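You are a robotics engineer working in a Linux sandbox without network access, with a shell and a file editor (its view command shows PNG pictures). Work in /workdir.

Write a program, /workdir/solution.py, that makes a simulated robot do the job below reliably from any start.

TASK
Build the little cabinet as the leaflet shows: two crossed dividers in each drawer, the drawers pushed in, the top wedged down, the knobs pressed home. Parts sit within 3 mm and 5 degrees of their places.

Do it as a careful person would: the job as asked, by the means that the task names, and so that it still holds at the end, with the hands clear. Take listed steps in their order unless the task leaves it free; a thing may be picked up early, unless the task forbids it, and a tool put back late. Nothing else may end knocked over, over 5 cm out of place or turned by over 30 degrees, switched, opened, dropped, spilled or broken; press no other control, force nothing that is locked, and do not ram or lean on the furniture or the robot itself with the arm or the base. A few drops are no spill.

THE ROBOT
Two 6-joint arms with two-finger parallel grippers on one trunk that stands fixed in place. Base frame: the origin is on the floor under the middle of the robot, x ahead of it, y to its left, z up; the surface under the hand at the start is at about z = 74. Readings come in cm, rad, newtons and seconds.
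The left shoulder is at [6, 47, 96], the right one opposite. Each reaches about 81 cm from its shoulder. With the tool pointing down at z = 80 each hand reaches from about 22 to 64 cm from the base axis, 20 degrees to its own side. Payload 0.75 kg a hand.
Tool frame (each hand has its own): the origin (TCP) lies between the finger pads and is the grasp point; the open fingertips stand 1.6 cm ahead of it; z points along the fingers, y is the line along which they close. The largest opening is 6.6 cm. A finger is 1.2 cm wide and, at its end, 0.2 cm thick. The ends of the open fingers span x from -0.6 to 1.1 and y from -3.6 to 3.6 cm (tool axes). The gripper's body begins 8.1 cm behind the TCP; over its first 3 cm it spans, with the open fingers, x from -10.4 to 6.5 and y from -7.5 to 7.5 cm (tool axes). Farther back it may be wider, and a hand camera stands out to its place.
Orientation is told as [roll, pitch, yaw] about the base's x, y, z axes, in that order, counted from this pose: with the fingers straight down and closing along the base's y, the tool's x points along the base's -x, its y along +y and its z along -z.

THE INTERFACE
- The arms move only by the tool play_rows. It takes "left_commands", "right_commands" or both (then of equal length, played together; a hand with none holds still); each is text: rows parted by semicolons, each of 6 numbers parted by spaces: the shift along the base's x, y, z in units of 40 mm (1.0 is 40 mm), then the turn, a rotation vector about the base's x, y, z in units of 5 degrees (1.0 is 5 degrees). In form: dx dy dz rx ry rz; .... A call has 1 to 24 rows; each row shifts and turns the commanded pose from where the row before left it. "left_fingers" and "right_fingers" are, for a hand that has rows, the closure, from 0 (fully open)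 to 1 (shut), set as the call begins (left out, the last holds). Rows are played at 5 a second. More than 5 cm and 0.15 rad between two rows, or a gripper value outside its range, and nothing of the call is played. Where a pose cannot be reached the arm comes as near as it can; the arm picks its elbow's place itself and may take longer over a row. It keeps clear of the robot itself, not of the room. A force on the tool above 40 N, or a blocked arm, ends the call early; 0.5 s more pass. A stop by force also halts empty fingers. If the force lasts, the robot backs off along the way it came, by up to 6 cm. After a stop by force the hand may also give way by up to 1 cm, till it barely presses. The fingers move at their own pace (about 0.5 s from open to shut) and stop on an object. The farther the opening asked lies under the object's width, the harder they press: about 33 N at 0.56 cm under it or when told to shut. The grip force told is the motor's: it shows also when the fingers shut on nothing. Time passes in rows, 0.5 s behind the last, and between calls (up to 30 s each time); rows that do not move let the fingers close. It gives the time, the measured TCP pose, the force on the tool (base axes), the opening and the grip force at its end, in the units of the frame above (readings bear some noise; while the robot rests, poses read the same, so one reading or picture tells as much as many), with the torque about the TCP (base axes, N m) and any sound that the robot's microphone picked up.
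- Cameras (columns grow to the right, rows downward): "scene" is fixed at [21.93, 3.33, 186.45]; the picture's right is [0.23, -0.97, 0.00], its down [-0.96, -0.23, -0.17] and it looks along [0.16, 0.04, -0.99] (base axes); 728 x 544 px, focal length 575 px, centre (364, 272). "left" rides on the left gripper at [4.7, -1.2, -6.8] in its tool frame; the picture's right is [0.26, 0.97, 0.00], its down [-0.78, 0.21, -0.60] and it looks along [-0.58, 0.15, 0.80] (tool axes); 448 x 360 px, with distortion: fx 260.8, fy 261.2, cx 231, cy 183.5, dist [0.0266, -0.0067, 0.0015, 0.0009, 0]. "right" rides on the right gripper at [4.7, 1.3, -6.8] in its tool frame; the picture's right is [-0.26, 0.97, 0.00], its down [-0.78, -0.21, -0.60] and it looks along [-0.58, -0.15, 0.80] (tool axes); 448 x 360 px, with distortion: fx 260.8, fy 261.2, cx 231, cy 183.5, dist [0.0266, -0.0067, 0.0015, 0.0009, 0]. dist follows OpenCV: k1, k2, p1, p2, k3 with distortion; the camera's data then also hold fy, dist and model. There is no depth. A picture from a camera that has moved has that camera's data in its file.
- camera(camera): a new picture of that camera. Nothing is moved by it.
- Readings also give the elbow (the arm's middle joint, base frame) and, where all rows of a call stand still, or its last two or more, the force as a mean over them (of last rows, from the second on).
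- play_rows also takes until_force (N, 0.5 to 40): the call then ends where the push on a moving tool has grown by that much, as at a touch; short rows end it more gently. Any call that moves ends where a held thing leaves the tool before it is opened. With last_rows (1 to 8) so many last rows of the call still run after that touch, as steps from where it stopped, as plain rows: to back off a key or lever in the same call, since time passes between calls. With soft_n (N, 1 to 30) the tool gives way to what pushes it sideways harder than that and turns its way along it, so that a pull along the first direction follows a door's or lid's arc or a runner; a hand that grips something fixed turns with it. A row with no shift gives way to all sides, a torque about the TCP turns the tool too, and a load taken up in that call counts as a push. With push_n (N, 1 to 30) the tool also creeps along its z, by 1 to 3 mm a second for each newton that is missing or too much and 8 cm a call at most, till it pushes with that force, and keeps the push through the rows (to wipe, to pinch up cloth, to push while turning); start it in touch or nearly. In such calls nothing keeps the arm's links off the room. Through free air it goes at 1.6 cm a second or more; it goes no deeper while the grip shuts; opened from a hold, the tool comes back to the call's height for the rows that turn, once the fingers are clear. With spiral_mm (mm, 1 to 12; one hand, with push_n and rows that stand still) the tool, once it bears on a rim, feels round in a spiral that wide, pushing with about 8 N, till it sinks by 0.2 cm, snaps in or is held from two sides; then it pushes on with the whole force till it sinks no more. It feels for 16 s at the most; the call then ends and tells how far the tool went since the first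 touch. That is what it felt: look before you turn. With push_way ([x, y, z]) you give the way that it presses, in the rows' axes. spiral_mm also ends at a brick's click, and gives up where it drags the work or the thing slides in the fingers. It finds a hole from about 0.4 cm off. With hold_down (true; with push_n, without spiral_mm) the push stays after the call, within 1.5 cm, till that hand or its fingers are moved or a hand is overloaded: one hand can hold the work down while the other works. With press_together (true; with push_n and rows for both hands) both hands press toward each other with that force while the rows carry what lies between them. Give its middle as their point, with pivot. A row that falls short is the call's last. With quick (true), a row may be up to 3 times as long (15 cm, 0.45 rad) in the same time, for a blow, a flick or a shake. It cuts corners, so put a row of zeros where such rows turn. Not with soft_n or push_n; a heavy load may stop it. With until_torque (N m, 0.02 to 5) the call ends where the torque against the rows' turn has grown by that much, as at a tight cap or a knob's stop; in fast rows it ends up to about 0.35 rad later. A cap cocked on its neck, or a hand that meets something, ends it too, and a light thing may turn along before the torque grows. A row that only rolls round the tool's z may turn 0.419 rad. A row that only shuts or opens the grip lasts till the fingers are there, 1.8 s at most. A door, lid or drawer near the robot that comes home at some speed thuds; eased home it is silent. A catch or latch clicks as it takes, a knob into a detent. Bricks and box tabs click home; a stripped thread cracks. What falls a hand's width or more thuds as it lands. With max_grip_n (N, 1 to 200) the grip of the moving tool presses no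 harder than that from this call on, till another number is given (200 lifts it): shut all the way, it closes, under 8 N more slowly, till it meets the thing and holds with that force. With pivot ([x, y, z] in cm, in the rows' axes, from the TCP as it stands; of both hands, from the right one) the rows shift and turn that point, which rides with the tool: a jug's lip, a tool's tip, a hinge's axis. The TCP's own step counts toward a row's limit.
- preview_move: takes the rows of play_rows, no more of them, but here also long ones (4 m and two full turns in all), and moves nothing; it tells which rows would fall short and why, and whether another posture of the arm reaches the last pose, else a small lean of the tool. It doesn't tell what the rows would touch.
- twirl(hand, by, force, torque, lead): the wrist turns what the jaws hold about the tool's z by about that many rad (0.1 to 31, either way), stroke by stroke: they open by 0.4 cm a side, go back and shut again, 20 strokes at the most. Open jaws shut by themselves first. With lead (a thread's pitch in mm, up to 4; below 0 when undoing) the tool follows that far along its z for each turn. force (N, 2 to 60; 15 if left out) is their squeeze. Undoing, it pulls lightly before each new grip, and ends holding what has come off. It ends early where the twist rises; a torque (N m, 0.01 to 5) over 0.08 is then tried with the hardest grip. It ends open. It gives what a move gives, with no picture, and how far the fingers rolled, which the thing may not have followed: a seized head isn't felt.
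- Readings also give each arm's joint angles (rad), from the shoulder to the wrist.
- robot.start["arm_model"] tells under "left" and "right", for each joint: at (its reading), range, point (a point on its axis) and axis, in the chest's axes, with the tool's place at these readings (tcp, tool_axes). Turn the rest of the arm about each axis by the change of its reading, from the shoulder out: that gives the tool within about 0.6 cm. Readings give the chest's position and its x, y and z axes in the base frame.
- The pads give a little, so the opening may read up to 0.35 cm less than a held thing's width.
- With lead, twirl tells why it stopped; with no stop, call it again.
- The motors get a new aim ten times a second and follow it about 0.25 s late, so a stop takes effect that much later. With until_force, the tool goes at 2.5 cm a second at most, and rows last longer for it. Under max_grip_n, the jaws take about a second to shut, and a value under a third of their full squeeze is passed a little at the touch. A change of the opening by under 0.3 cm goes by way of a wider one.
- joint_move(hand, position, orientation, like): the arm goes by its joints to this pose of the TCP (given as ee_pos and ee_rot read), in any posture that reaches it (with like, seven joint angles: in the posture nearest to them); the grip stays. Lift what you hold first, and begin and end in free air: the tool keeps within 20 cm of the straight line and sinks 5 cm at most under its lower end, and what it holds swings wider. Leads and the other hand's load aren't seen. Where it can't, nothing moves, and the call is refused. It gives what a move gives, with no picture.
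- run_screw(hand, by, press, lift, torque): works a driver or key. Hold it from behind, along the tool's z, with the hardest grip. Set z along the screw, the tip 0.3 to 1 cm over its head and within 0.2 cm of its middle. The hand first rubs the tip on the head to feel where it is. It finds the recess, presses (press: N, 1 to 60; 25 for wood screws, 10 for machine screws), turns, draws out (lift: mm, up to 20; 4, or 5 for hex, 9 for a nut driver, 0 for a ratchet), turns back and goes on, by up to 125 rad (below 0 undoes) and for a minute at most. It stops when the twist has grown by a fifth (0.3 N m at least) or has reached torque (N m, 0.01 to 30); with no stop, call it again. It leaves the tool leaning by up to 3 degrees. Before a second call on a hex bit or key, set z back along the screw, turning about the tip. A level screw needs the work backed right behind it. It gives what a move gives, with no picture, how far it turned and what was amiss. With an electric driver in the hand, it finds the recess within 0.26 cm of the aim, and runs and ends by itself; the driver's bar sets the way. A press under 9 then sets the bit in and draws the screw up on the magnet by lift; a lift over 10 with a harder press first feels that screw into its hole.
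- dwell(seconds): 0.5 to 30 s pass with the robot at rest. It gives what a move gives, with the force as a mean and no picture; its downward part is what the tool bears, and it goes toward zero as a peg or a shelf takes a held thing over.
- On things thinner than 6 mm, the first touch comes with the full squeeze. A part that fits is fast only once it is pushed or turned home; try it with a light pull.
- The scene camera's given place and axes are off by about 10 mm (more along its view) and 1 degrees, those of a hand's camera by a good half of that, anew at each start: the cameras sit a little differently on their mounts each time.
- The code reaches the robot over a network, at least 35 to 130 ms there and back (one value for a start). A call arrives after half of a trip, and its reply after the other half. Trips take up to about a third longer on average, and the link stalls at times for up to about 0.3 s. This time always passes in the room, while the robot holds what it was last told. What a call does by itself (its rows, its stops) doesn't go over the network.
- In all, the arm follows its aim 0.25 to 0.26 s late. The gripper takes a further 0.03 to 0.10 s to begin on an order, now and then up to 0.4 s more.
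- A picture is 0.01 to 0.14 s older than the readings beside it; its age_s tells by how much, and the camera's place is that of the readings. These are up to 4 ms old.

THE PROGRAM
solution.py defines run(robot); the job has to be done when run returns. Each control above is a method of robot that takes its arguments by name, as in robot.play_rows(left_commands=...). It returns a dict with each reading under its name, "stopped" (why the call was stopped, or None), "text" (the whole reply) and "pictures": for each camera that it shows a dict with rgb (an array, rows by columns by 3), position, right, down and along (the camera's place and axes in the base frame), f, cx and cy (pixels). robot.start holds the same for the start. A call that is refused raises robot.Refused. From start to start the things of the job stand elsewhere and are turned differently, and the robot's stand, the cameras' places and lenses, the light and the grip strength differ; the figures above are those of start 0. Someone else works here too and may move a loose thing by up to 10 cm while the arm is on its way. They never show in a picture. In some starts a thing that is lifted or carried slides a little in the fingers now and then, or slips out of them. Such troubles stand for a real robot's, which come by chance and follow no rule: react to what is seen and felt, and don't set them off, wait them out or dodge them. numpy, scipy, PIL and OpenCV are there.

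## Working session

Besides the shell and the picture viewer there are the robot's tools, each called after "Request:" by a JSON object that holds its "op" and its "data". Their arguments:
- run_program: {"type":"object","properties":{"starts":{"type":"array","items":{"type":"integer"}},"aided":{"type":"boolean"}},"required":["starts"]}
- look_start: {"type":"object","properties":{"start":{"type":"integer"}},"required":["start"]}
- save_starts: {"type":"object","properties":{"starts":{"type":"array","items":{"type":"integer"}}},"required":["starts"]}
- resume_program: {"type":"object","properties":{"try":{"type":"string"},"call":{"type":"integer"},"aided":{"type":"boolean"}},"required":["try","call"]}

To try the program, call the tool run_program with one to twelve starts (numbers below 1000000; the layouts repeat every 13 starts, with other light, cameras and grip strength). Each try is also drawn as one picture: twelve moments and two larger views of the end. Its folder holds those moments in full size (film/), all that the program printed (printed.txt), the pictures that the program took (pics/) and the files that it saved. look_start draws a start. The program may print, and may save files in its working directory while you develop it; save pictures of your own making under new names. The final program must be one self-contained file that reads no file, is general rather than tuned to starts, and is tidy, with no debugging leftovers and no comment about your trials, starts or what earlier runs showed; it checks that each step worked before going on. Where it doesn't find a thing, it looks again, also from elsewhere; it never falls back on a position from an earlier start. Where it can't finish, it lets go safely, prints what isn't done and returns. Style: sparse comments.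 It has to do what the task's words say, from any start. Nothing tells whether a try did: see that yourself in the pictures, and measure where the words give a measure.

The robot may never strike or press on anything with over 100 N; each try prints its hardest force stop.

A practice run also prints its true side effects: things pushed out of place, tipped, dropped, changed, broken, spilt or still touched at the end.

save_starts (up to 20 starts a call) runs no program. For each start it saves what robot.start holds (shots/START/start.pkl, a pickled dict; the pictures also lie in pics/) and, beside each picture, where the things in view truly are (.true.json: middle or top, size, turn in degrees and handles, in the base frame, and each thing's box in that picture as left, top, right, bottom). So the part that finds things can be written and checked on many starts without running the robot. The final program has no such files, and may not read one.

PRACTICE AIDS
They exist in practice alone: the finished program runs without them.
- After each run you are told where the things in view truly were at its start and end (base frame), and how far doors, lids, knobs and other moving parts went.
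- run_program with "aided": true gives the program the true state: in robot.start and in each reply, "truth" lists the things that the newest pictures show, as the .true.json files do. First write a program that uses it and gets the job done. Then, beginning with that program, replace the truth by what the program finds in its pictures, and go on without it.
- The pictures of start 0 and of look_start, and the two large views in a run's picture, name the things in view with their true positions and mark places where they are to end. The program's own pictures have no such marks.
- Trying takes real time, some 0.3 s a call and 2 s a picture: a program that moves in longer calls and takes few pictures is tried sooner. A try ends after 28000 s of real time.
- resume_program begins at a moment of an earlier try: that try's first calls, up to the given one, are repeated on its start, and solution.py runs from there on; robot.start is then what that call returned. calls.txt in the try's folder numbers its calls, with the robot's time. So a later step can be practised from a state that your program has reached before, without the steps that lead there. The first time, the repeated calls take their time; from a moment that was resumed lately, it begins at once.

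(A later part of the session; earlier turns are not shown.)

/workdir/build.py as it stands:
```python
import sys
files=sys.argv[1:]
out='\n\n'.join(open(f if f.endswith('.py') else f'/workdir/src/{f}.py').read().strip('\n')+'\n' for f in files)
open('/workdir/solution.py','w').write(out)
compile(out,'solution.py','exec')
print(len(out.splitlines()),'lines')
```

```bash
cd /workdir && ls && wc -l src/*.py && cat mk.sh && cat cfg.json && cat x3.py
```

```text
build.py
cfg.json
dev.py
dims.py
e.py
e1.py
e2.py
e3.py
e4.py
e5.py
e6.py
ed.py
mall.sh
mk.sh
mock.py
old
pics
runs
sheet.py
shots
show.py
solution.py
src
src_bak_0040
src_bak_0310
src_bak_0445
src_bak_2320
start0
t10.py
t11.py
t12.py
t13.py
t14.py
t15.py
t16.py
t17.py
t18.py
t19.py
t20.py
t21.py
t22.py
t23.py
t24.py
t30.py
t31.py
t32.py
t33.py
t34.py
t35.py
t36.py
t37.py
t38.py
t39.py
t40.py
t41.py
t42.py
t43.py
t44.py
t45.py
t46.py
t47.py
t5.py
t6.py
t7.py
t8.py
t9.py
v
x1.py
x2.py
x3.py
x4.py
x5.py
x_dev.py
   124 src/a_geom.py
    45 src/b_kin.py
   141 src/c_shape.py
    93 src/d_parts.py
   302 src/e_vision.py
   287 src/f_find.py
   168 src/g_arm.py
   299 src/h_bench.py
   242 src/i_survey.py
   308 src/j_plan.py
   448 src/k_hands.py
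   107 src/l_press.py
   221 src/m_job.py
    28 src/n_run.py
  2813 total
#!/bin/bash
cd /workdir; python3 build.py $(cd src; ls *.py | sed 's/.py//') "$@"
{"first":"div0l","last":"div2s","drops":["divider"]}
def run(robot):
    cfg = json.load(open('/workdir/cfg.json'))
    if cfg.get('resume'):
        j = load_state(cfg['resume'], robot); j.n = 500
    else:
        j = Dev(robot)
        if not j.step('begin', j.begin): return
    j.drops = cfg.get('drops', ())
    S = dev_steps(j); names = [n for n, _ in S]
    for name, f in S[names.index(cfg.get('first', 'foot')):names.index(cfg.get('last', 'check')) + 1]:
        if not j.step(name, f) and not cfg.get('go_on'): break
    if cfg.get('last', 'check') == 'check': j.leave()
```

```bash
cd /workdir && cat x_dev.py && cat src/k_hands.py
```

```text
import pickle, os, sys, time, traceback, io, json
np.set_printoptions(precision=2, suppress=True, linewidth=200)
_G = globals()
def _names():
    N = {}
    for k, v in list(_G.items()):
        if isinstance(v, Shape) or (isinstance(v, type) and v.__module__ == Shape.__module__): N.setdefault(id(v), k)
    for k in ('SIDES', 'FINGERS'):
        for s in (1, -1): N[id(_G[k][s])] = f'{k}[{s}]'
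    return N
def save_state(obj, f, robot=None):
    N = _names()
    class P(pickle.Pickler):
        def persistent_id(self, o):
            if o is robot and o is not None: return 'ROBOT'
            return N.get(id(o))
    with open(f, 'wb') as h: P(h, 4).dump(obj)
def load_state(f, robot=None):
    class U(pickle.Unpickler):
        def persistent_load(self, k): return robot if k == 'ROBOT' else eval(k, _G)
    j = U(open(f, 'rb')).load()
    for a in j.arms: a.__dict__.setdefault('trail', []); a.__dict__.setdefault('adrift', False); a.__dict__.setdefault('angles', None); a.__dict__.setdefault('force', np.zeros(3))
    F = j.all_of(FOOT)
    for t in j.things + j.spots + j.fixtures:
        t.__dict__.setdefault('home', None)
        if 'seat' not in t.__dict__:
            t.seat = None
            if t.parent in F and t.shape is DRAWER: t.seat = drawer_seat(F[0], int(round(t.local[2, 3] / 4.6)))
            elif t.parent in F and t.shape is WEDGE: t.seat = wedge_seat(F[0], int(np.sign(t.local[1, 3])))
            elif t.parent and t.root in F: t.seat = Seat(t.local, t.parent)
    for t in j.things:
        if t.seat: t.seat.__dict__.setdefault('wobble', 0.06 if t.seat.tight else 0.012); t.seat.__dict__.setdefault('drifts', [])
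    j.__dict__.setdefault('snaps', 0); j.__dict__.setdefault('lost', {}); j.__dict__.setdefault('fast', set())
    return j
def _vget(self):
    d = dict(self.__dict__); d.pop('image'); d['_maps'] = {}; return d
def _vset(self, d):
    self.__dict__.update(d)
    self.image = cv2.GaussianBlur(self.rgb.astype(np.float32), (0, 0), 0.7)
    self.image *= 110 / max(50.0, float(np.percentile(self.image, 65)))
View.__getstate__, View.__setstate__ = _vget, _vset
def overlay(v, things, sc=1.4, step=4):
    im = cv2.resize(np.ascontiguousarray(v.rgb[:, :, ::-1]), None, fx=sc, fy=sc, interpolation=cv2.INTER_CUBIC)
    o = Outline(v, things, things, (), step)
    for p in (o.pixels + 0.5) * sc - 0.5: cv2.circle(im, (int(p[0] * 16), int(p[1] * 16)), 9, (255, 0, 0), -1, cv2.LINE_AA, 4)
    return im[::-1, ::-1].copy() if v.size[0] < 500 else im
def log(*a):
    with open('log.txt', 'a') as f: print(*a, file=f)
def start_number():
    try: return int(os.getcwd().split('start')[-1].split('/')[0].split('_')[0])
    except Exception: return None
_why = ['']
def _tinit(self, text): _why[0] = text; Exception.__init__(self, text)
Trouble.__init__ = _tinit
class Dev(Job):
    n = 0; looked = 0; calls = 0; t = 0.0; last = {}
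    def take(self, reply):
        self.calls += 1; self.t = reply['time']; self.last = {k: v for k, v in reply.items() if k not in ('pictures', 'arm_model')}
        txt = reply.get('text', '')
        if reply.get('stopped') or any(w in txt.lower() for w in ('sound', 'click', 'thud', 'heard')):
            log('   !!', self.calls - 1, reply.get('stopped'), [l[:120] for l in txt.splitlines() if not l.startswith(('left', 'right', 'chest', 'time', 'stop'))])
        return super().take(reply)
    def view(self, arm=None):
        self.calls += 1
        robot = self.robot; dev = self
        class Spy:
            def camera(s, camera):
                r = robot.camera(camera=camera); dev.truth = r.get('truth') or []; return r
        self.robot = Spy()
        try: return super().view(arm)
        finally: self.robot = robot
    truth = []
    def true_of(self, x):
        key = x.name.split()[-1]; key = {'drawer': 'drawer box'}.get(key, key)
        c = [t for t in self.truth if t['name'].endswith(key) and norm(vec(*t['centre']) - middle_of(x)) < 3 and (x.shape not in (LONG_DIVIDER, SHORT_DIVIDER) or t['name'] == x.name)]
        return min(c, key=lambda t: norm(vec(*t['centre']) - middle_of(x))) if c else None
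    def versus(self, x, ref):
        t, r = self.true_of(x), ref and self.true_of(ref)
        if not t: return ''
        off = vec(*t['centre']) - middle_of(x) - ((vec(*r['centre']) - middle_of(ref)) * (1, 1, 0) if r else 0)
        z = apply(x.T, x.shape.corners)[:, 2]
        return 'TRUE-bel mm %s%s z %s/%s tilt %s' % (np.round(10 * off @ x.T[:3, :3]).astype(int), '' if r else '*', t['foot_top_z'], np.round([z.min(), z.max()], 1), t.get('tilt'))
    def say(self, *a): log('%5.0f c%-4d' % (self.t, self.calls - 1), *a)
    def learn(self, views, near=False):
        self.n += 1; t = time.process_time(); self.looked = self.calls
        keep = getattr(self, 'views', None); self.views = views
        save_state(self, f'k{self.n:03d}.pkl', self.robot)
        before = {x: x.T for x in self.things}
        m = super().learn(views, near)
        for k, v in enumerate(views):
            im = overlay(v, self.things); cv2.putText(im, f'{self.n} t={self.t:.0f}', (5, 18), 0, 0.5, (0, 255, 255), 1)
            cv2.imwrite(f'o{self.n:03d}{"abc"[k]}.jpg', im)
        who = ''.join('L' if v.frame is self.left.camera else 'R' if v.frame is self.right.camera else 'S' for v in views)
        self.say(f' look {self.n}{who} {time.process_time() - t:.1f}s', ' '.join('%s %.2f(%.1f)' % (x.name.replace(' ', '_')[:8], s, 10 * np.linalg.norm(
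            apply(x.T, x.shape.corners) - apply(before[x], x.shape.corners), axis=1).max()) for x, s in m.items() if s < 0.5 or np.abs(x.T - before[x]).max() > 0.035))
        return m
    def force(self, arm): return np.array(self.last[arm.side + '_ft_force'])
    def lag(self, arm, seat):
        s, b = super().lag(arm, seat)
        if getattr(self, 'lastlag', None) != (self.calls, self.n): self.say('   lag %.2f/%.1f' % (s, seat.depth), 'beside', np.round(10 * b, 1), 'deg', np.round(rotvec((inv(seat.T) @ arm.held.T)[:3, :3]) / DEG, 1), 'F', self.force(arm), self.versus(arm.held, seat.parent) if self.looked == self.calls else '')
        self.lastlag = (self.calls, self.n)
        return s, b
    def grasp(self, thing, plan):
        T = thing.T @ plan.like @ plan.grip.T
        self.say('GRASP', thing.name, plan.arm.side, 'cost %.2f lean %.0f short %.1f' % (plan.cost, math.acos(min(1, -T[2, 2])) / DEG, plan.short), 'tip', apply(plan.grip.T, FINGER_TIP), 'z', plan.grip.T[:3, 2], 'x', plan.grip.T[:3, 0])
        super().grasp(thing, plan)
        D = thing.local @ plan.grip.T @ pose(FINGER_TIP)
        self.say('  closed gap', plan.arm.gap, 'grip', self.last[plan.arm.side + '_gripper_force'], 'off mm', 10 * (D[:3, 3] - FINGER_TIP))
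    def face(self, thing, way, plan, *a):
        T = thing.T @ plan.grip.T
        self.say('FACE', thing.name, plan.arm.side, 'cost %.2f' % plan.cost, 'tip', apply(plan.grip.T, FINGER_TIP), 'z', plan.grip.T[:3, 2], 'x', plan.grip.T[:3, 0], 'strength %.0f' % plan.arm.strength(plan.arm.joints(T), thing.T[:3, :3] @ way))
        super().face(thing, way, plan, *a)
    def lean(self, arm, seat, beside):
        p = super().lean(arm, seat, beside)
        if beside[1] > 0.8: self.front = p
        self.say('   lean', np.round(10 * beside, 1), 'sunk %.2f' % ((p - self.front) @ seat.way), 'F', self.force(arm)); self.lag(arm, seat)
        return p
    bearing = None
    def bear(self, arm, thing, way, *a):
        self.bearing = apply(arm.tool.T, FINGER_TIP); self.say('BEAR', arm.side, 'strength %.1f' % arm.strength(arm.q, way))
        try: return super().bear(arm, thing, way, *a)
        finally: self.bearing = None
    def play(self, aims, gap=None):
        super().play(aims, gap); arm = next(iter(aims))
        if self.bearing is not None:
            self.say('   bear F', self.force(arm), 'moved', apply(arm.tool.T, FINGER_TIP) - self.bearing, 'other', self.force(self.other(arm)))
            if self.truth and self.spy:
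                self.view(arm); self.say('      ', [(t['name'][-4:], t['centre']) for t in self.truth if t['name'] in ('drawer knob', 'cabinet foot', 'tusk wedge') and norm(vec(*t['centre'][:2]) - self.the(FOOT).place[:2]) < 12])
    spy = False
    def find_in_hand(self, arm):
        r = super().find_in_hand(arm)
        D = arm.held.local @ arm.plan.grip.T @ pose(FINGER_TIP)
        self.say('   in hand%s mm' % (' SLID' if r > 0.35 else ''), 10 * (D[:3, 3] - FINGER_TIP), 'deg', rotvec(D[:3, :3]) / DEG, 'gap', arm.gap, arm.held.name, self.versus(arm.held, None))
        return r
    def choose_site(self):
        t = time.process_time(); T = super().choose_site(); self.say('SITE', T[:2, 3], round(yaw_of(T) / DEG), '%.0fs' % (time.process_time() - t)); return T
    def release(self, arm, *a):
        if not self.holds(arm): self.say('SLIPPED OUT', arm.held.name, arm.gap)
        super().release(arm, *a)
    drops = (); dropping = False
    def run_along(self, arm, path, gap=None):
        if not (self.dropping and arm.held and arm.held.name.split()[-1] in self.drops): return super().run_along(arm, path, gap)
        self.dropping = False; rng = np.random.default_rng(self.calls + 7 * (start_number() or 0))
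        qs = [a + (b - a) * share for a, b in zip(path, path[1:]) for share in eased(2 + int(1.3 * rows_between(a, b)))]
        k = int(rng.uniform(0, self.late) * len(qs)); self.say('FORCED DROP', arm.held.name, k, len(qs))
        if k: self.follow(arm, qs[:k])
        self.follow(arm, (qs[k:] + qs[-1:] * 3)[:3], arm.gap + 1.0); self.rest(arm, 0, 2)
        raise Trouble('forced drop')
    late = 0.6
    def find_fallen(self, thing, point):
        t = time.process_time()
        try: r = super().find_fallen(thing, point)
        finally: save_state(self, f'f{self.n:03d}.pkl', self.robot); self.dbg = None
        self.say('FOUND FALLEN', 'in seat' if r else '', thing.name, middle_of(thing), 'up', thing.T[2, :3], 'from', point, '%.0fs' % (time.process_time() - t), self.versus(thing, None))
        return r
    def make_handy(self, thing, placings):
        t = time.process_time(); self.say('HANDY', thing.name, middle_of(thing), thing.T[2, :3]); r = super().make_handy(thing, placings); self.say('HANDY done', r); return r
    def shove(self, thing):
        self.say('SHOVE', thing.name, middle_of(thing)); super().shove(thing)
    def recover(self, afresh):
        self.say('RECOVER', afresh, self.why, [a.gap for a in self.arms]); print('(%s)' % self.why, end=' ')
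        self.nrec += 1
        if self.nrec > self.maxrec: raise RuntimeError('too many')
        super().recover(afresh)
    nrec = 0; maxrec = 12
    @property
    def why(self): return _why[0]
    def step(self, name, f, *a):
        t = self.t; self.say('=====', name); self.nrec = max(0, self.nrec - 2); self.dropping = True
        try:
            r = f(*a) if name == 'begin' else self.attempt(f, *a); print(name, '%.0f' % (self.t - t), end='; '); self.checkpoint(name); return True
        except Trouble as e:
            print(name, 'TROUBLE', e, end='; '); self.say('TROUBLE', e, [a.gap for a in self.arms]); return False
        except Exception:
            print(name, 'CRASH', traceback.format_exc()[-400:] if self.nrec <= self.maxrec else ''); log(traceback.format_exc()); return False
    def checkpoint(self, name):
        save_state(self, f'cp_{self.calls - 1:04d}_{name.replace(" ", "_")}.pkl', self.robot)
    def snap(self, arm, tag):
        v = self.view(arm); self.views = [v]; save_state(self, f's_{tag}.pkl', self.robot)
        cv2.imwrite(f's_{tag}.jpg', overlay(v, self.things))
NAMES_SHORT = 'foot sideL sideR back div0l div0s div1l div1s div2l div2s drawer0 drawer1 drawer2 top wedge1 wedge-1 knob0 knob1 knob2 check'.split()
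def dev_steps(j):
    if not hasattr(j, 'S'): j.S = [(f.__name__, a) for _, f, *a in j.steps()]
    return [(n, lambda f=f, a=a: getattr(j, f)(*a)) for n, (f, a) in zip(NAMES_SHORT, j.S)]
def slippage(now, before):
    """How far a thing has slid or turned in the fingers between two of its poses in the hand."""
    off = now @ inv(before)
    return max(norm(apply(off, FINGER_TIP) - FINGER_TIP), 4 * norm(rotvec(off[:3, :3])))


class Hands(Planner):
    """Takes parts, feels them into their seats and lets them go."""

    def seated(self, thing, seat, short=0.0):
        """Takes the thing to be in its seat, about so far from home."""
        thing.put(seat.short_by(np.clip(short, 0, 0.8 * seat.depth)), seat.parent)
        thing.seat = seat
        self.belief.reset(thing, spread_about(pose(seat.lead), 0.05 + 0.12 * np.abs(seat.own_way), seat.wobble))

    def unsure(self, thing, shift, turn):
        """Allows that the thing has moved, in the ways that are open to it."""
        if self.holder(thing):
            tip = inv(thing.local) @ pose(FINGER_TIP - EZ)
            covariance = spread_about(tip, (shift, 0.1 * shift, shift), (0.2 * turn, turn, 0.2 * turn))
        elif thing.parent is None:
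            covariance = lying(thing.T, shift, turn, *(shift, turn) * (thing.shape in BOARDS))
        elif thing.seat:
            self.seated(thing, thing.seat, thing.seat.shortfall(thing))
            covariance = spread(min(shift, 0.25 * thing.seat.depth) * thing.seat.own_way, 0)
        else:
            covariance = spread(min(0.5 * shift, 0.3), min(0.5 * turn, 0.06))
        self.belief.loosen(thing, covariance)

    def confirm(self, things, *arms):
        """Looks, and widens the search till those of the things that should be in view are found, with what bears them."""
        bases = {thing.root: middle_of(thing.root) for thing in things if thing.root in self.things}
        drawers = [drawer for drawer in self.all_of(DRAWER) if drawer.parent in bases]
        matches, views = self.look(*arms), self.views
        for stage, widening in enumerate(((0.3, 0.05), (0.5, 0.1), (1.2, 0.25), None)):
            lost = ([thing for thing in bases if matches.get(thing, 1) < 0.52]
                    or [thing for thing in things if matches.get(thing, 1) < 0.5])
            crept = [drawer for drawer in drawers if matches.get(drawer, 1) < 0.5 and stage < 2]
            if not lost and not crept:
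                break
            if widening is None:
                raise Trouble(f"the {lost[0].name} is not where it was")
            if stage == 1 and any(thing.parent is None and thing.shape not in RESTS for thing in lost):
                self.check_scene()
            for thing in lost + crept:
                self.unsure(thing, *widening)
            for arm in arms:
                self.belief.loosen(arm, ARM_DRIFT * 100 * bool(lost))
            matches, self.views = self.learn(views), views
        for thing, place in bases.items():
            if norm(middle_of(thing) - place) > 1.5:
                raise Trouble(f"the {thing.name} has been moved")

    def shows_dark(self, thing, view):
        """Whether the view is as dark as a wedge or a knob where the thing should be."""
        points = apply(thing.T, 0.4 * thing.shape.middle + 0.6 * thing.shape.skin(0.4))
< truncated lines 241-313 >
...02, 0.015)))
        arm.held = thing

    def pick(self, thing, plan):
        """Takes the thing and lifts it clear; if it slides in the fingers, sets it down and takes it anew."""
        arm, parent = plan.arm, thing.parent
        fallen = parent is None and thing.shape in BOARDS
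        if fallen:
            self.lost[thing] = middle_of(thing)
        for tries_left in (3, 2, 1, 0):
            self.grasp(thing, plan)
            start, arm.load = thing.T, KINDS[thing.shape].mass
            if fallen:
                del self.lost[thing]
            elif parent is None:
                thing.home = Seat(start)
            elif thing.home is None:
                thing.home = Seat(inv(parent.T) @ start, parent, RACK_DEPTH, [thing.shape.low * EZ])
            self.slide(arm, moved(arm.tool.T, LIFT * EZ), 0.6)
            if self.find_in_hand(arm) < 0.6 or fallen or not tries_left:
                return
            self.slide(arm, moved(self.carrying(arm, start), 0.1 * EZ), 0.4)
            self.release(arm, parent, start)
            plan.like = np.eye(4)
            self.belief.reset(thing, spread((0.2, 0.2, 0.05), (0.02, 0.02, 0.05)))

    def let_go(self, arm):
        arm.held, arm.load = None, 0.0
        self.rest(arm, arm.plan.grip.parting, 1)
        self.slide(arm, backed(arm.tool.T, 4), 0.8)

    def release(self, arm, parent, T):
        arm.load = 0.0
        self.rest(arm, rows=1)
        arm.held.put(T, parent)
        self.let_go(arm)

    def carrying(self, arm, T):
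        """The tool's pose that brings the held thing to a pose."""
        return T @ inv(arm.held.local)

    def lag(self, arm, seat):
        """How far the held thing's hindmost leading point is short of its seat, and how far the thing is beside its way."""
        off = apply(inv(seat.T) @ arm.held.T, seat.leads) - seat.leads
        along = off @ seat.own_way
        return -along.min(), off.mean(0) - along.mean() * seat.own_way

    def approach(self, arm, seat):
        """Carries the held thing to just before its seat and lines it up by sight; tells which hands see it."""
        self.travel(arm, arm.solve(self.carrying(arm, seat.short_by(seat.depth + HOVER, 5 * seat.entry))))
        self.unsure(seat.root, 0.05, 0.005)
        self.find_in_hand(arm)
        self.slide(arm, self.carrying(arm, seat.short_by(seat.depth + 1, 4 * seat.entry)), 0.6)
        self.confirm([arm.held, seat.root], arm)
        point = apply(seat.short_by(seat.depth), seat.lead)
        own = unit(point - arm.camera.place)
        if not self.observe(self.other(arm), [arm.held, seat.parent], point, liking=lambda along: -2 * abs(along @ own)):
            return [arm]
        self.confirm([arm.held, seat.root], self.other(arm))
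        return self.arms

    def review(self, arm, seat, eyes):
        """Looks after a touch, which may have turned the held thing in the fingers or shifted the work."""
        self.check_hold(arm)
        before = arm.held.local
        self.unsure(arm.held, 0.06, 0.05)
        self.unsure(seat.root, 0.08, 0.007)
        self.confirm([arm.held, seat.root], *eyes)
        if slippage(arm.held.local, before) > 1.2:
            arm.held.local = before
            raise Trouble(f"the {arm.held.name} has slid in the fingers")

    def dip(self, arm, seat, beside, deep):
        """Moves the held thing from just before its seat to so deep into it, allowing for how it drifted aside before."""
        drift = np.mean(seat.drifts[-3:] or [0], 0)
        aim = beside - drift ** 3 / (drift ** 2 + 0.1 ** 2)
        before, within = (self.carrying(arm, seat.short_by(seat.depth + ahead, aim)) for ahead in (0.4, -deep))
        self.slide(arm, before, 0.5)
        self.settle(arm, before, 0.09, apply(arm.held.local, seat.lead), 2)
        self.follow(arm, self.line(arm, before, within, 0.35))
        seat.drifts.append((self.lag(arm, seat)[1] - aim).clip(-0.4, 0.4))

    def peck(self, arm, seat, enters, play=0.07, tries=8):
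        """Tries the held thing at its seat, each time where a hit is likeliest, till it enters."""
        errors = self.rng.standard_t(3, (300, 3)) * 0.04 * (1 - np.abs(seat.own_way))
        odds, offset = np.ones(len(errors)), np.zeros(3)
        kinship = np.exp(-np.sum((errors[:, None] - errors) ** 2, 2) / (2 * play ** 2))
        for _ in range(tries):
            if enters(seat.entry + offset):
                return
            odds *= 1 - 0.6 * np.all(np.abs(self.lag(arm, seat)[1] - seat.entry - errors) < play, 1)
            offset = errors[np.argmax(kinship @ odds)]
            self.slide(arm, moved(arm.tool.T, -0.6 * seat.way), 0.5)
        raise Trouble(f"the {arm.held.name} does not enter")

    def drive(self, arm, seat, eyes, short=0.0, force=3.0):
        """Pushes the entered thing on along its way in stages, and rocks it where it sticks."""
        left, beside = self.lag(arm, seat)
        offset, stage, stalls = beside.clip(-0.1, 0.1) * (seat.entry == 0) + 0.5 * seat.entry, 0.9, 0

        def aim(distance):
            return self.carrying(arm, seat.short_by(max(distance, short - 0.15), offset))
        while left > short + (0.25 if stalls > 2 else 0.12):
            if stalls > 4 or left > seat.depth - 0.15:
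                raise Trouble(f"the {arm.held.name} sticks")
            if stalls:
                point = apply(arm.held.T, seat.lead)
                self.follow(arm, [arm.joints(moved(aim(left - 0.15 * k), self.rng.normal(0, 0.08, 3),
                                                   self.rng.normal(0, 0.01, 3), point)) for k in range(6)],
                            force=seat.way * force * stalls / 2)
            else:
                self.slide(arm, aim(left - stage), 0.5)
            wanted = min(left - short, 0.75 if stalls else stage)
            self.check_hold(arm)
            if stage < 1 or -arm.force @ seat.way > 7 or left - self.lag(arm, seat)[0] < wanted - 0.3:
                self.review(arm, seat, eyes)
            before, left = left, self.lag(arm, seat)[0]
            stalls = 0 if before - left > max(0.6 * wanted, 0.2) else stalls + 1
            stage = 0.9 if stalls else 1.8

    def work_in(self, arm, seat, eyes, short):
        def enters(beside):
            self.dip(arm, seat, beside, 0.65)
            self.review(arm, seat, eyes)
            left, beside = self.lag(arm, seat)
            return left < seat.depth - 0.33 and norm(beside - seat.entry) < 0.35
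        self.peck(arm, seat, enters)
        self.drive(arm, seat, eyes, short)

    def face(self, thing, way, plan, make_room=True):
        """Brings the shut fingers to just before the thing."""
        self.travel(plan.arm, plan.arm.solve(thing.T @ pose(-1.5 * way) @ plan.grip.T), 0, make_room)
        self.confirm([thing.root], plan.arm)

    def touch(self, thing, way, plan):
        """Lays the shut fingers against the thing."""
        near = thing.T @ pose(-0.5 * way) @ plan.grip.T
        self.slide(plan.arm, near, 0.5)
        self.settle(plan.arm, near, 0.12)
        self.slide(plan.arm, thing.T @ pose(0.1 * way) @ plan.grip.T, 0.3)

    def withdraw(self, arm, way):
        """Stops pressing and backs off."""
        self.follow(arm, [arm.q] * 3 + self.line(arm, arm.tool.T, moved(arm.tool.T, -3 * way), 0.8))

    def push(self, thing, seat, point, force=3.0):
        """Pushes a loose thing home with the shut fingers."""
        plan = self.plan_push(thing, seat, [point], self.arms, force * seat.way)
        if plan is None:
            raise Trouble(f"no hand reaches the {thing.name} to push it")
        arm = plan.arm
        self.face(thing, seat.own_way, plan)
        self.touch(thing, seat.own_way, plan)
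        try:
            home = seat.short_by(-0.2) @ plan.grip.T
            self.slide(arm, home, 0.4, force=seat.way * force / 2)
            self.follow(arm, [arm.joints(home)] * 4, force=seat.way * force)
            self.seated(thing, seat, (point - apply(inv(seat.T) @ arm.tool.T @ inv(plan.grip.T), point)) @ seat.own_way)
            self.unsure(seat.root, 0.15, 0.01)
        finally:
            self.withdraw(arm, seat.way)
        self.confirm([thing], arm)

    def insert(self, arm, seat, short=0.0):
        """Brings the held thing into a seat and lets it go."""
        thing, thing.seat = arm.held, seat
        eyes = self.approach(arm, seat)
        try:
            self.work_in(arm, seat, eyes, short)
        except Trouble:
            if self.holds(arm):
                self.slide(arm, moved(arm.tool.T, (self.lag(arm, seat)[0] - seat.depth - 1) * seat.way), 0.5)
            raise
        left = self.lag(arm, seat)[0] if seat.way[2] > -0.5 else 0.0
        self.release(arm, seat.parent, thing.T)
        self.seated(thing, seat, left)
        self.confirm([thing], arm)

    def lay_down(self, arm, T):
        """Sets the held thing on the table."""
        thing, seat = arm.held, Seat(T)
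        self.travel(arm, arm.solve(self.carrying(arm, seat.short_by(HOVER))))
        self.find_in_hand(arm)
        self.slide(arm, self.carrying(arm, seat.short_by(0.4)), 0.5)
        self.settle(arm, self.carrying(arm, seat.short_by(0.4)), 0.2)
        self.slide(arm, self.carrying(arm, seat.short_by(-0.2)), 0.25)
        self.release(arm, None, moved(seat.T, (thing.place - seat.place) * (1, 1, 0)))
        self.belief.reset(thing, lying(thing.T, 0.3, 0.05, 0.02, 0.002))
        self.confirm([thing], arm)

    def put_back(self, arm):
        home = arm.plan.interim or arm.held.home
        if home and home.parent:
            self.insert(arm, home)
        elif home:
            self.lay_down(arm, home.T)

    def move(self, thing, seat, plan):
        """Brings a thing to a place where it is to wait."""
        plan.interim = seat
        self.pick(thing, plan)
        self.put_back(plan.arm)

    def hand_over(self, thing, T, giving, taking):
        self.pick(thing, giving)
        self.travel(giving.arm, giving.arm.solve(self.carrying(giving.arm, T)))
        self.find_in_hand(giving.arm)
        self.grasp(thing, taking)
        taking.arm.load, thing.home = KINDS[thing.shape].mass, None
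        self.let_go(giving.arm)
        self.find_in_hand(taking.arm)

    def holder(self, thing):
        return next((arm for arm in self.arms if arm.held is thing), None)

    def relocate(self, thing, near, onward=lambda: 0.0, avoid=()):
        """Moves a thing to a better place on the table; tells whether there was one."""
        move = self.plan_move(thing, near, onward, avoid)
        if move:
            self.move(thing, *move)
        return bool(move)

    def shove(self, thing):
        """Pushes a thing that no grip takes some way along the table; it must then be found anew."""
        sweep = self.plan_shove(thing)
        if sweep:
            arm, start, end = sweep
            self.travel(arm, arm.solve(moved(start, LIFT * EZ)), 0)
            self.slide(arm, start, 0.6)
            self.settle(arm, start, 0.13)
            thing.local = moved(thing.T, 0.6 * between(start, end)[0])
            self.mislay(thing)
            self.slide(arm, end, 0.5)
            self.slide(arm, moved(arm.tool.T, LIFT * EZ - 0.1 * between(start, end)[0]), 0.6)

    def make_handy(self, thing, placings):
        """Moves a thing that no grip brings to its seat to where one may; tells whether it could."""
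        if thing.shape not in DIVIDERS:
            return thing.parent is None and self.relocate(thing, vec(35, 0), lambda: self.cost_of(thing, placings))
        if thing.parent and tilt_of(thing.T) < 0.3:
            return False
        stopover = self.plan_stopover(thing)
        if stopover:
            self.move(thing, *stopover[1:])
            return True
        return self.relocate(thing, thing.place[:2], lambda: (self.plan_stopover(thing) or [math.inf])[0])

    def fetch(self, thing, seat):
        """Takes a part in a grip that suits its seat, by way of other places or of the other hand if it must."""
        for _ in range(4):
            placings = self.placings(thing, seat)
            plan = self.plan(thing, placings)
            if (plan is None or plan.cost > AWKWARD) and thing.shape is BACK:
                handover = self.plan_handover(thing, placings)
                if handover and (plan is None or handover[2].cost < plan.cost - 0.5):
                    return self.hand_over(thing, *handover)
            if plan:
                return self.pick(thing, plan)
            if not self.make_handy(thing, placings):
                break
        if thing.parent is None and thing.shape in (*RESTS, *DIVIDERS):
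            self.shove(thing)
        raise Trouble(f"no grip brings the {thing.name} to its place")

    def mount(self, thing, seat):
        """Takes a part to its seat, from wherever it has got to."""
        if seat.has(thing):
            return self.inspect(thing)
        if not self.holder(thing):
            self.fetch(thing, seat)
        arm = self.holder(thing)
        self.insert(arm, seat, arm.plan.short)

    def mislay(self, thing):
        """Notes that the thing lies in an unknown way, somewhere below where it was."""
        if thing.shape in RESTS:
            self.things.remove(thing)
        else:
            self.lost[thing] = vec(*middle_of(thing)[:2], TABLE + 1.5)
            thing.put(flat(*middle_of(thing)[:2], 0, yaw_of(thing.T)) @ resting(thing.shape, levelling(thing.T)))
            self.belief.reset(thing, spread(0.1, 0.01))

    def recover(self, afresh):
        """Gets a clear view after a trouble; to begin afresh, the hands put back what they hold."""
        for arm in self.arms:
            if arm.held and not self.holds(arm):
                self.mislay(arm.held)
                arm.held, arm.load = None, 0.0
            if arm.held and (afresh or arm.plan.interim or self.find_in_hand(arm) > 1.2):
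                self.put_back(arm)
        for arm in self.arms:
            if arm.adrift or not arm.held:
                self.park(arm)
        self.anchor()
        for thing, point in list(self.lost.items()):
            seat = self.find_fallen(thing, point)
            if seat:
                self.seated(thing, seat)
            del self.lost[thing]
            for arm in self.arms:
                self.park(arm)
        if not self.check_scene():
            for arm in self.arms:
                self.park(arm)
            self.check_scene()
        self.things = [thing for thing in self.things if thing.parent or thing.shape not in RESTS]
        self.note_small_parts(self.views[0])

    def attempt(self, step, *arguments):
        """Does a step; after a trouble it looks again and tries anew."""
        for count in range(8):
            try:
                if count:
                    self.recover(count % 2 == 0)
                else:
                    self.check_scene()
                return step(*arguments)
            except Trouble as trouble:
                last = trouble
        raise last
```

```bash
cd /workdir && sed -n 56,135p src/k_hands.py
```

```text
        points = apply(thing.T, 0.4 * thing.shape.middle + 0.6 * thing.shape.skin(0.4))
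        points = points[view.sees(points, [other for other in self.things if other is not thing])]
        columns, rows = view.project(points).astype(int).T
        return len(points) > 10 and np.median(view.image[rows, columns, 0]) < 80

    def inspect(self, thing):
        """Looks at a mounted thing with either free hand; a small part that is not there is taken for lost."""
        point, small, missed = middle_of(thing), thing.shape in RESTS, False
        for arm in sorted(self.arms, key=lambda arm: norm(point - SHOULDER[arm.side])):
            if not arm.held and self.observe(arm, [thing], point):
                self.confirm([thing.root], arm)
                self.unsure(thing, 0.4, 0.04)
                if self.learn(self.views).get(thing, 0) > 0.55 or (small and self.shows_dark(thing, self.views[0])):
                    return
                missed = True
        if missed:
            if small and thing not in self.fast:
                self.things.remove(thing)
            raise Trouble(f"the {thing.name} is not in its place")

    def holds(self, arm):
        return -0.45 < arm.gap - arm.plan.grip.width < 0.3

    def check_hold(self, arm):
        if not self.holds(arm):
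            raise Trouble(f"the {arm.held.name} is not held")

    def find_in_hand(self, arm):
        """Looks at the held thing, which may have slid in the fingers; tells how far it is from the planned grip."""
        self.check_hold(arm)
        thing, start, planned = arm.held, arm.held.local, inv(arm.plan.grip.T)
        self.views = [self.view(arm)]

        def tried(local, shift, turn, odds):
            thing.local = local
            prior = spread_about(inv(local) @ pose(FINGER_TIP), (shift, 0.04, shift), (0.015, turn, 0.015))
            fit = Fit(self.views, [thing], self.things, [thing], prior, 4).search(1, 500)
            return fit.score * odds, fit.overall(), thing.local, prior
        results, down = [tried(start, 0.1, 0.012, 1.0), tried(start, 0.25, 0.06, 0.78)], arm.tool.T[2, :3] * (-1, 0, -1)
        if results[0][1] < 0.75:
            results += [tried(moved(planned, drop * down, turn * EY, FINGER_TIP), 0.25, 0.06, 0.65)
                        for drop in (0, 0.6, 1.2, 1.8) for turn in (0, -0.17, 0.17, -0.5, 0.5)]
        _, match, local, prior = max(results, key=lambda result: result[0])
        thing.local = local if match > 0.5 else start
        if match <= 0.5:
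            raise Trouble(f"the {thing.name} is not to be seen in the hand")
        self.belief.loosen(thing, prior / 4)
        self.learn(self.views)
        return slippage(thing.local, planned)

    def grasp(self, thing, plan):
        arm, grip = plan.arm, plan.grip

        def target():
            return thing.T @ plan.like @ grip.T
        self.travel(arm, arm.solve(backed(target(), STAND_OFF)), grip.opening, not self.holder(thing))
        for _ in range(3):
            self.unsure(thing, 0.06, 0.01)
            self.confirm([thing], arm)
            if norm(backed(target(), STAND_OFF)[:3, 3] - arm.tool.place) < 0.8:
                break
            self.slide(arm, backed(target(), STAND_OFF))
        self.follow(arm, self.line(arm, backed(target(), STAND_OFF), backed(target(), 1), 1.0)
                    + self.line(arm, backed(target(), 1), target(), 0.5))
        self.settle(arm, target(), 0.13)
        self.rest(arm, 0, 3)
        arm.plan = plan
        if not self.holds(arm):
            self.let_go(arm)
            raise Trouble(f"the fingers missed the {thing.name}")
        slip = inv(arm.tool.T) @ target() @ pose(FINGER_TIP)
        thing.put(arm.tool.T @ pose(slip[:3, 3] * (1, 0, 1), rot(EY * rotvec(slip[:3, :3])[1]))
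                  @ inv(grip.T @ pose(FINGER_TIP)), arm.tool)
        self.belief.reset(thing, spread_about(grip.T @ pose(FINGER_TIP), (0.1, 0.05, 0.1), (0.015, 0.02, 0.015)))
        arm.held = thing

    def pick(self, thing, plan):
        """Takes the thing and lifts it clear; if it slides in the fingers, sets it down and takes it anew."""
        arm, parent = plan.arm, thing.parent
        fallen = parent is None and thing.shape in BOARDS
```

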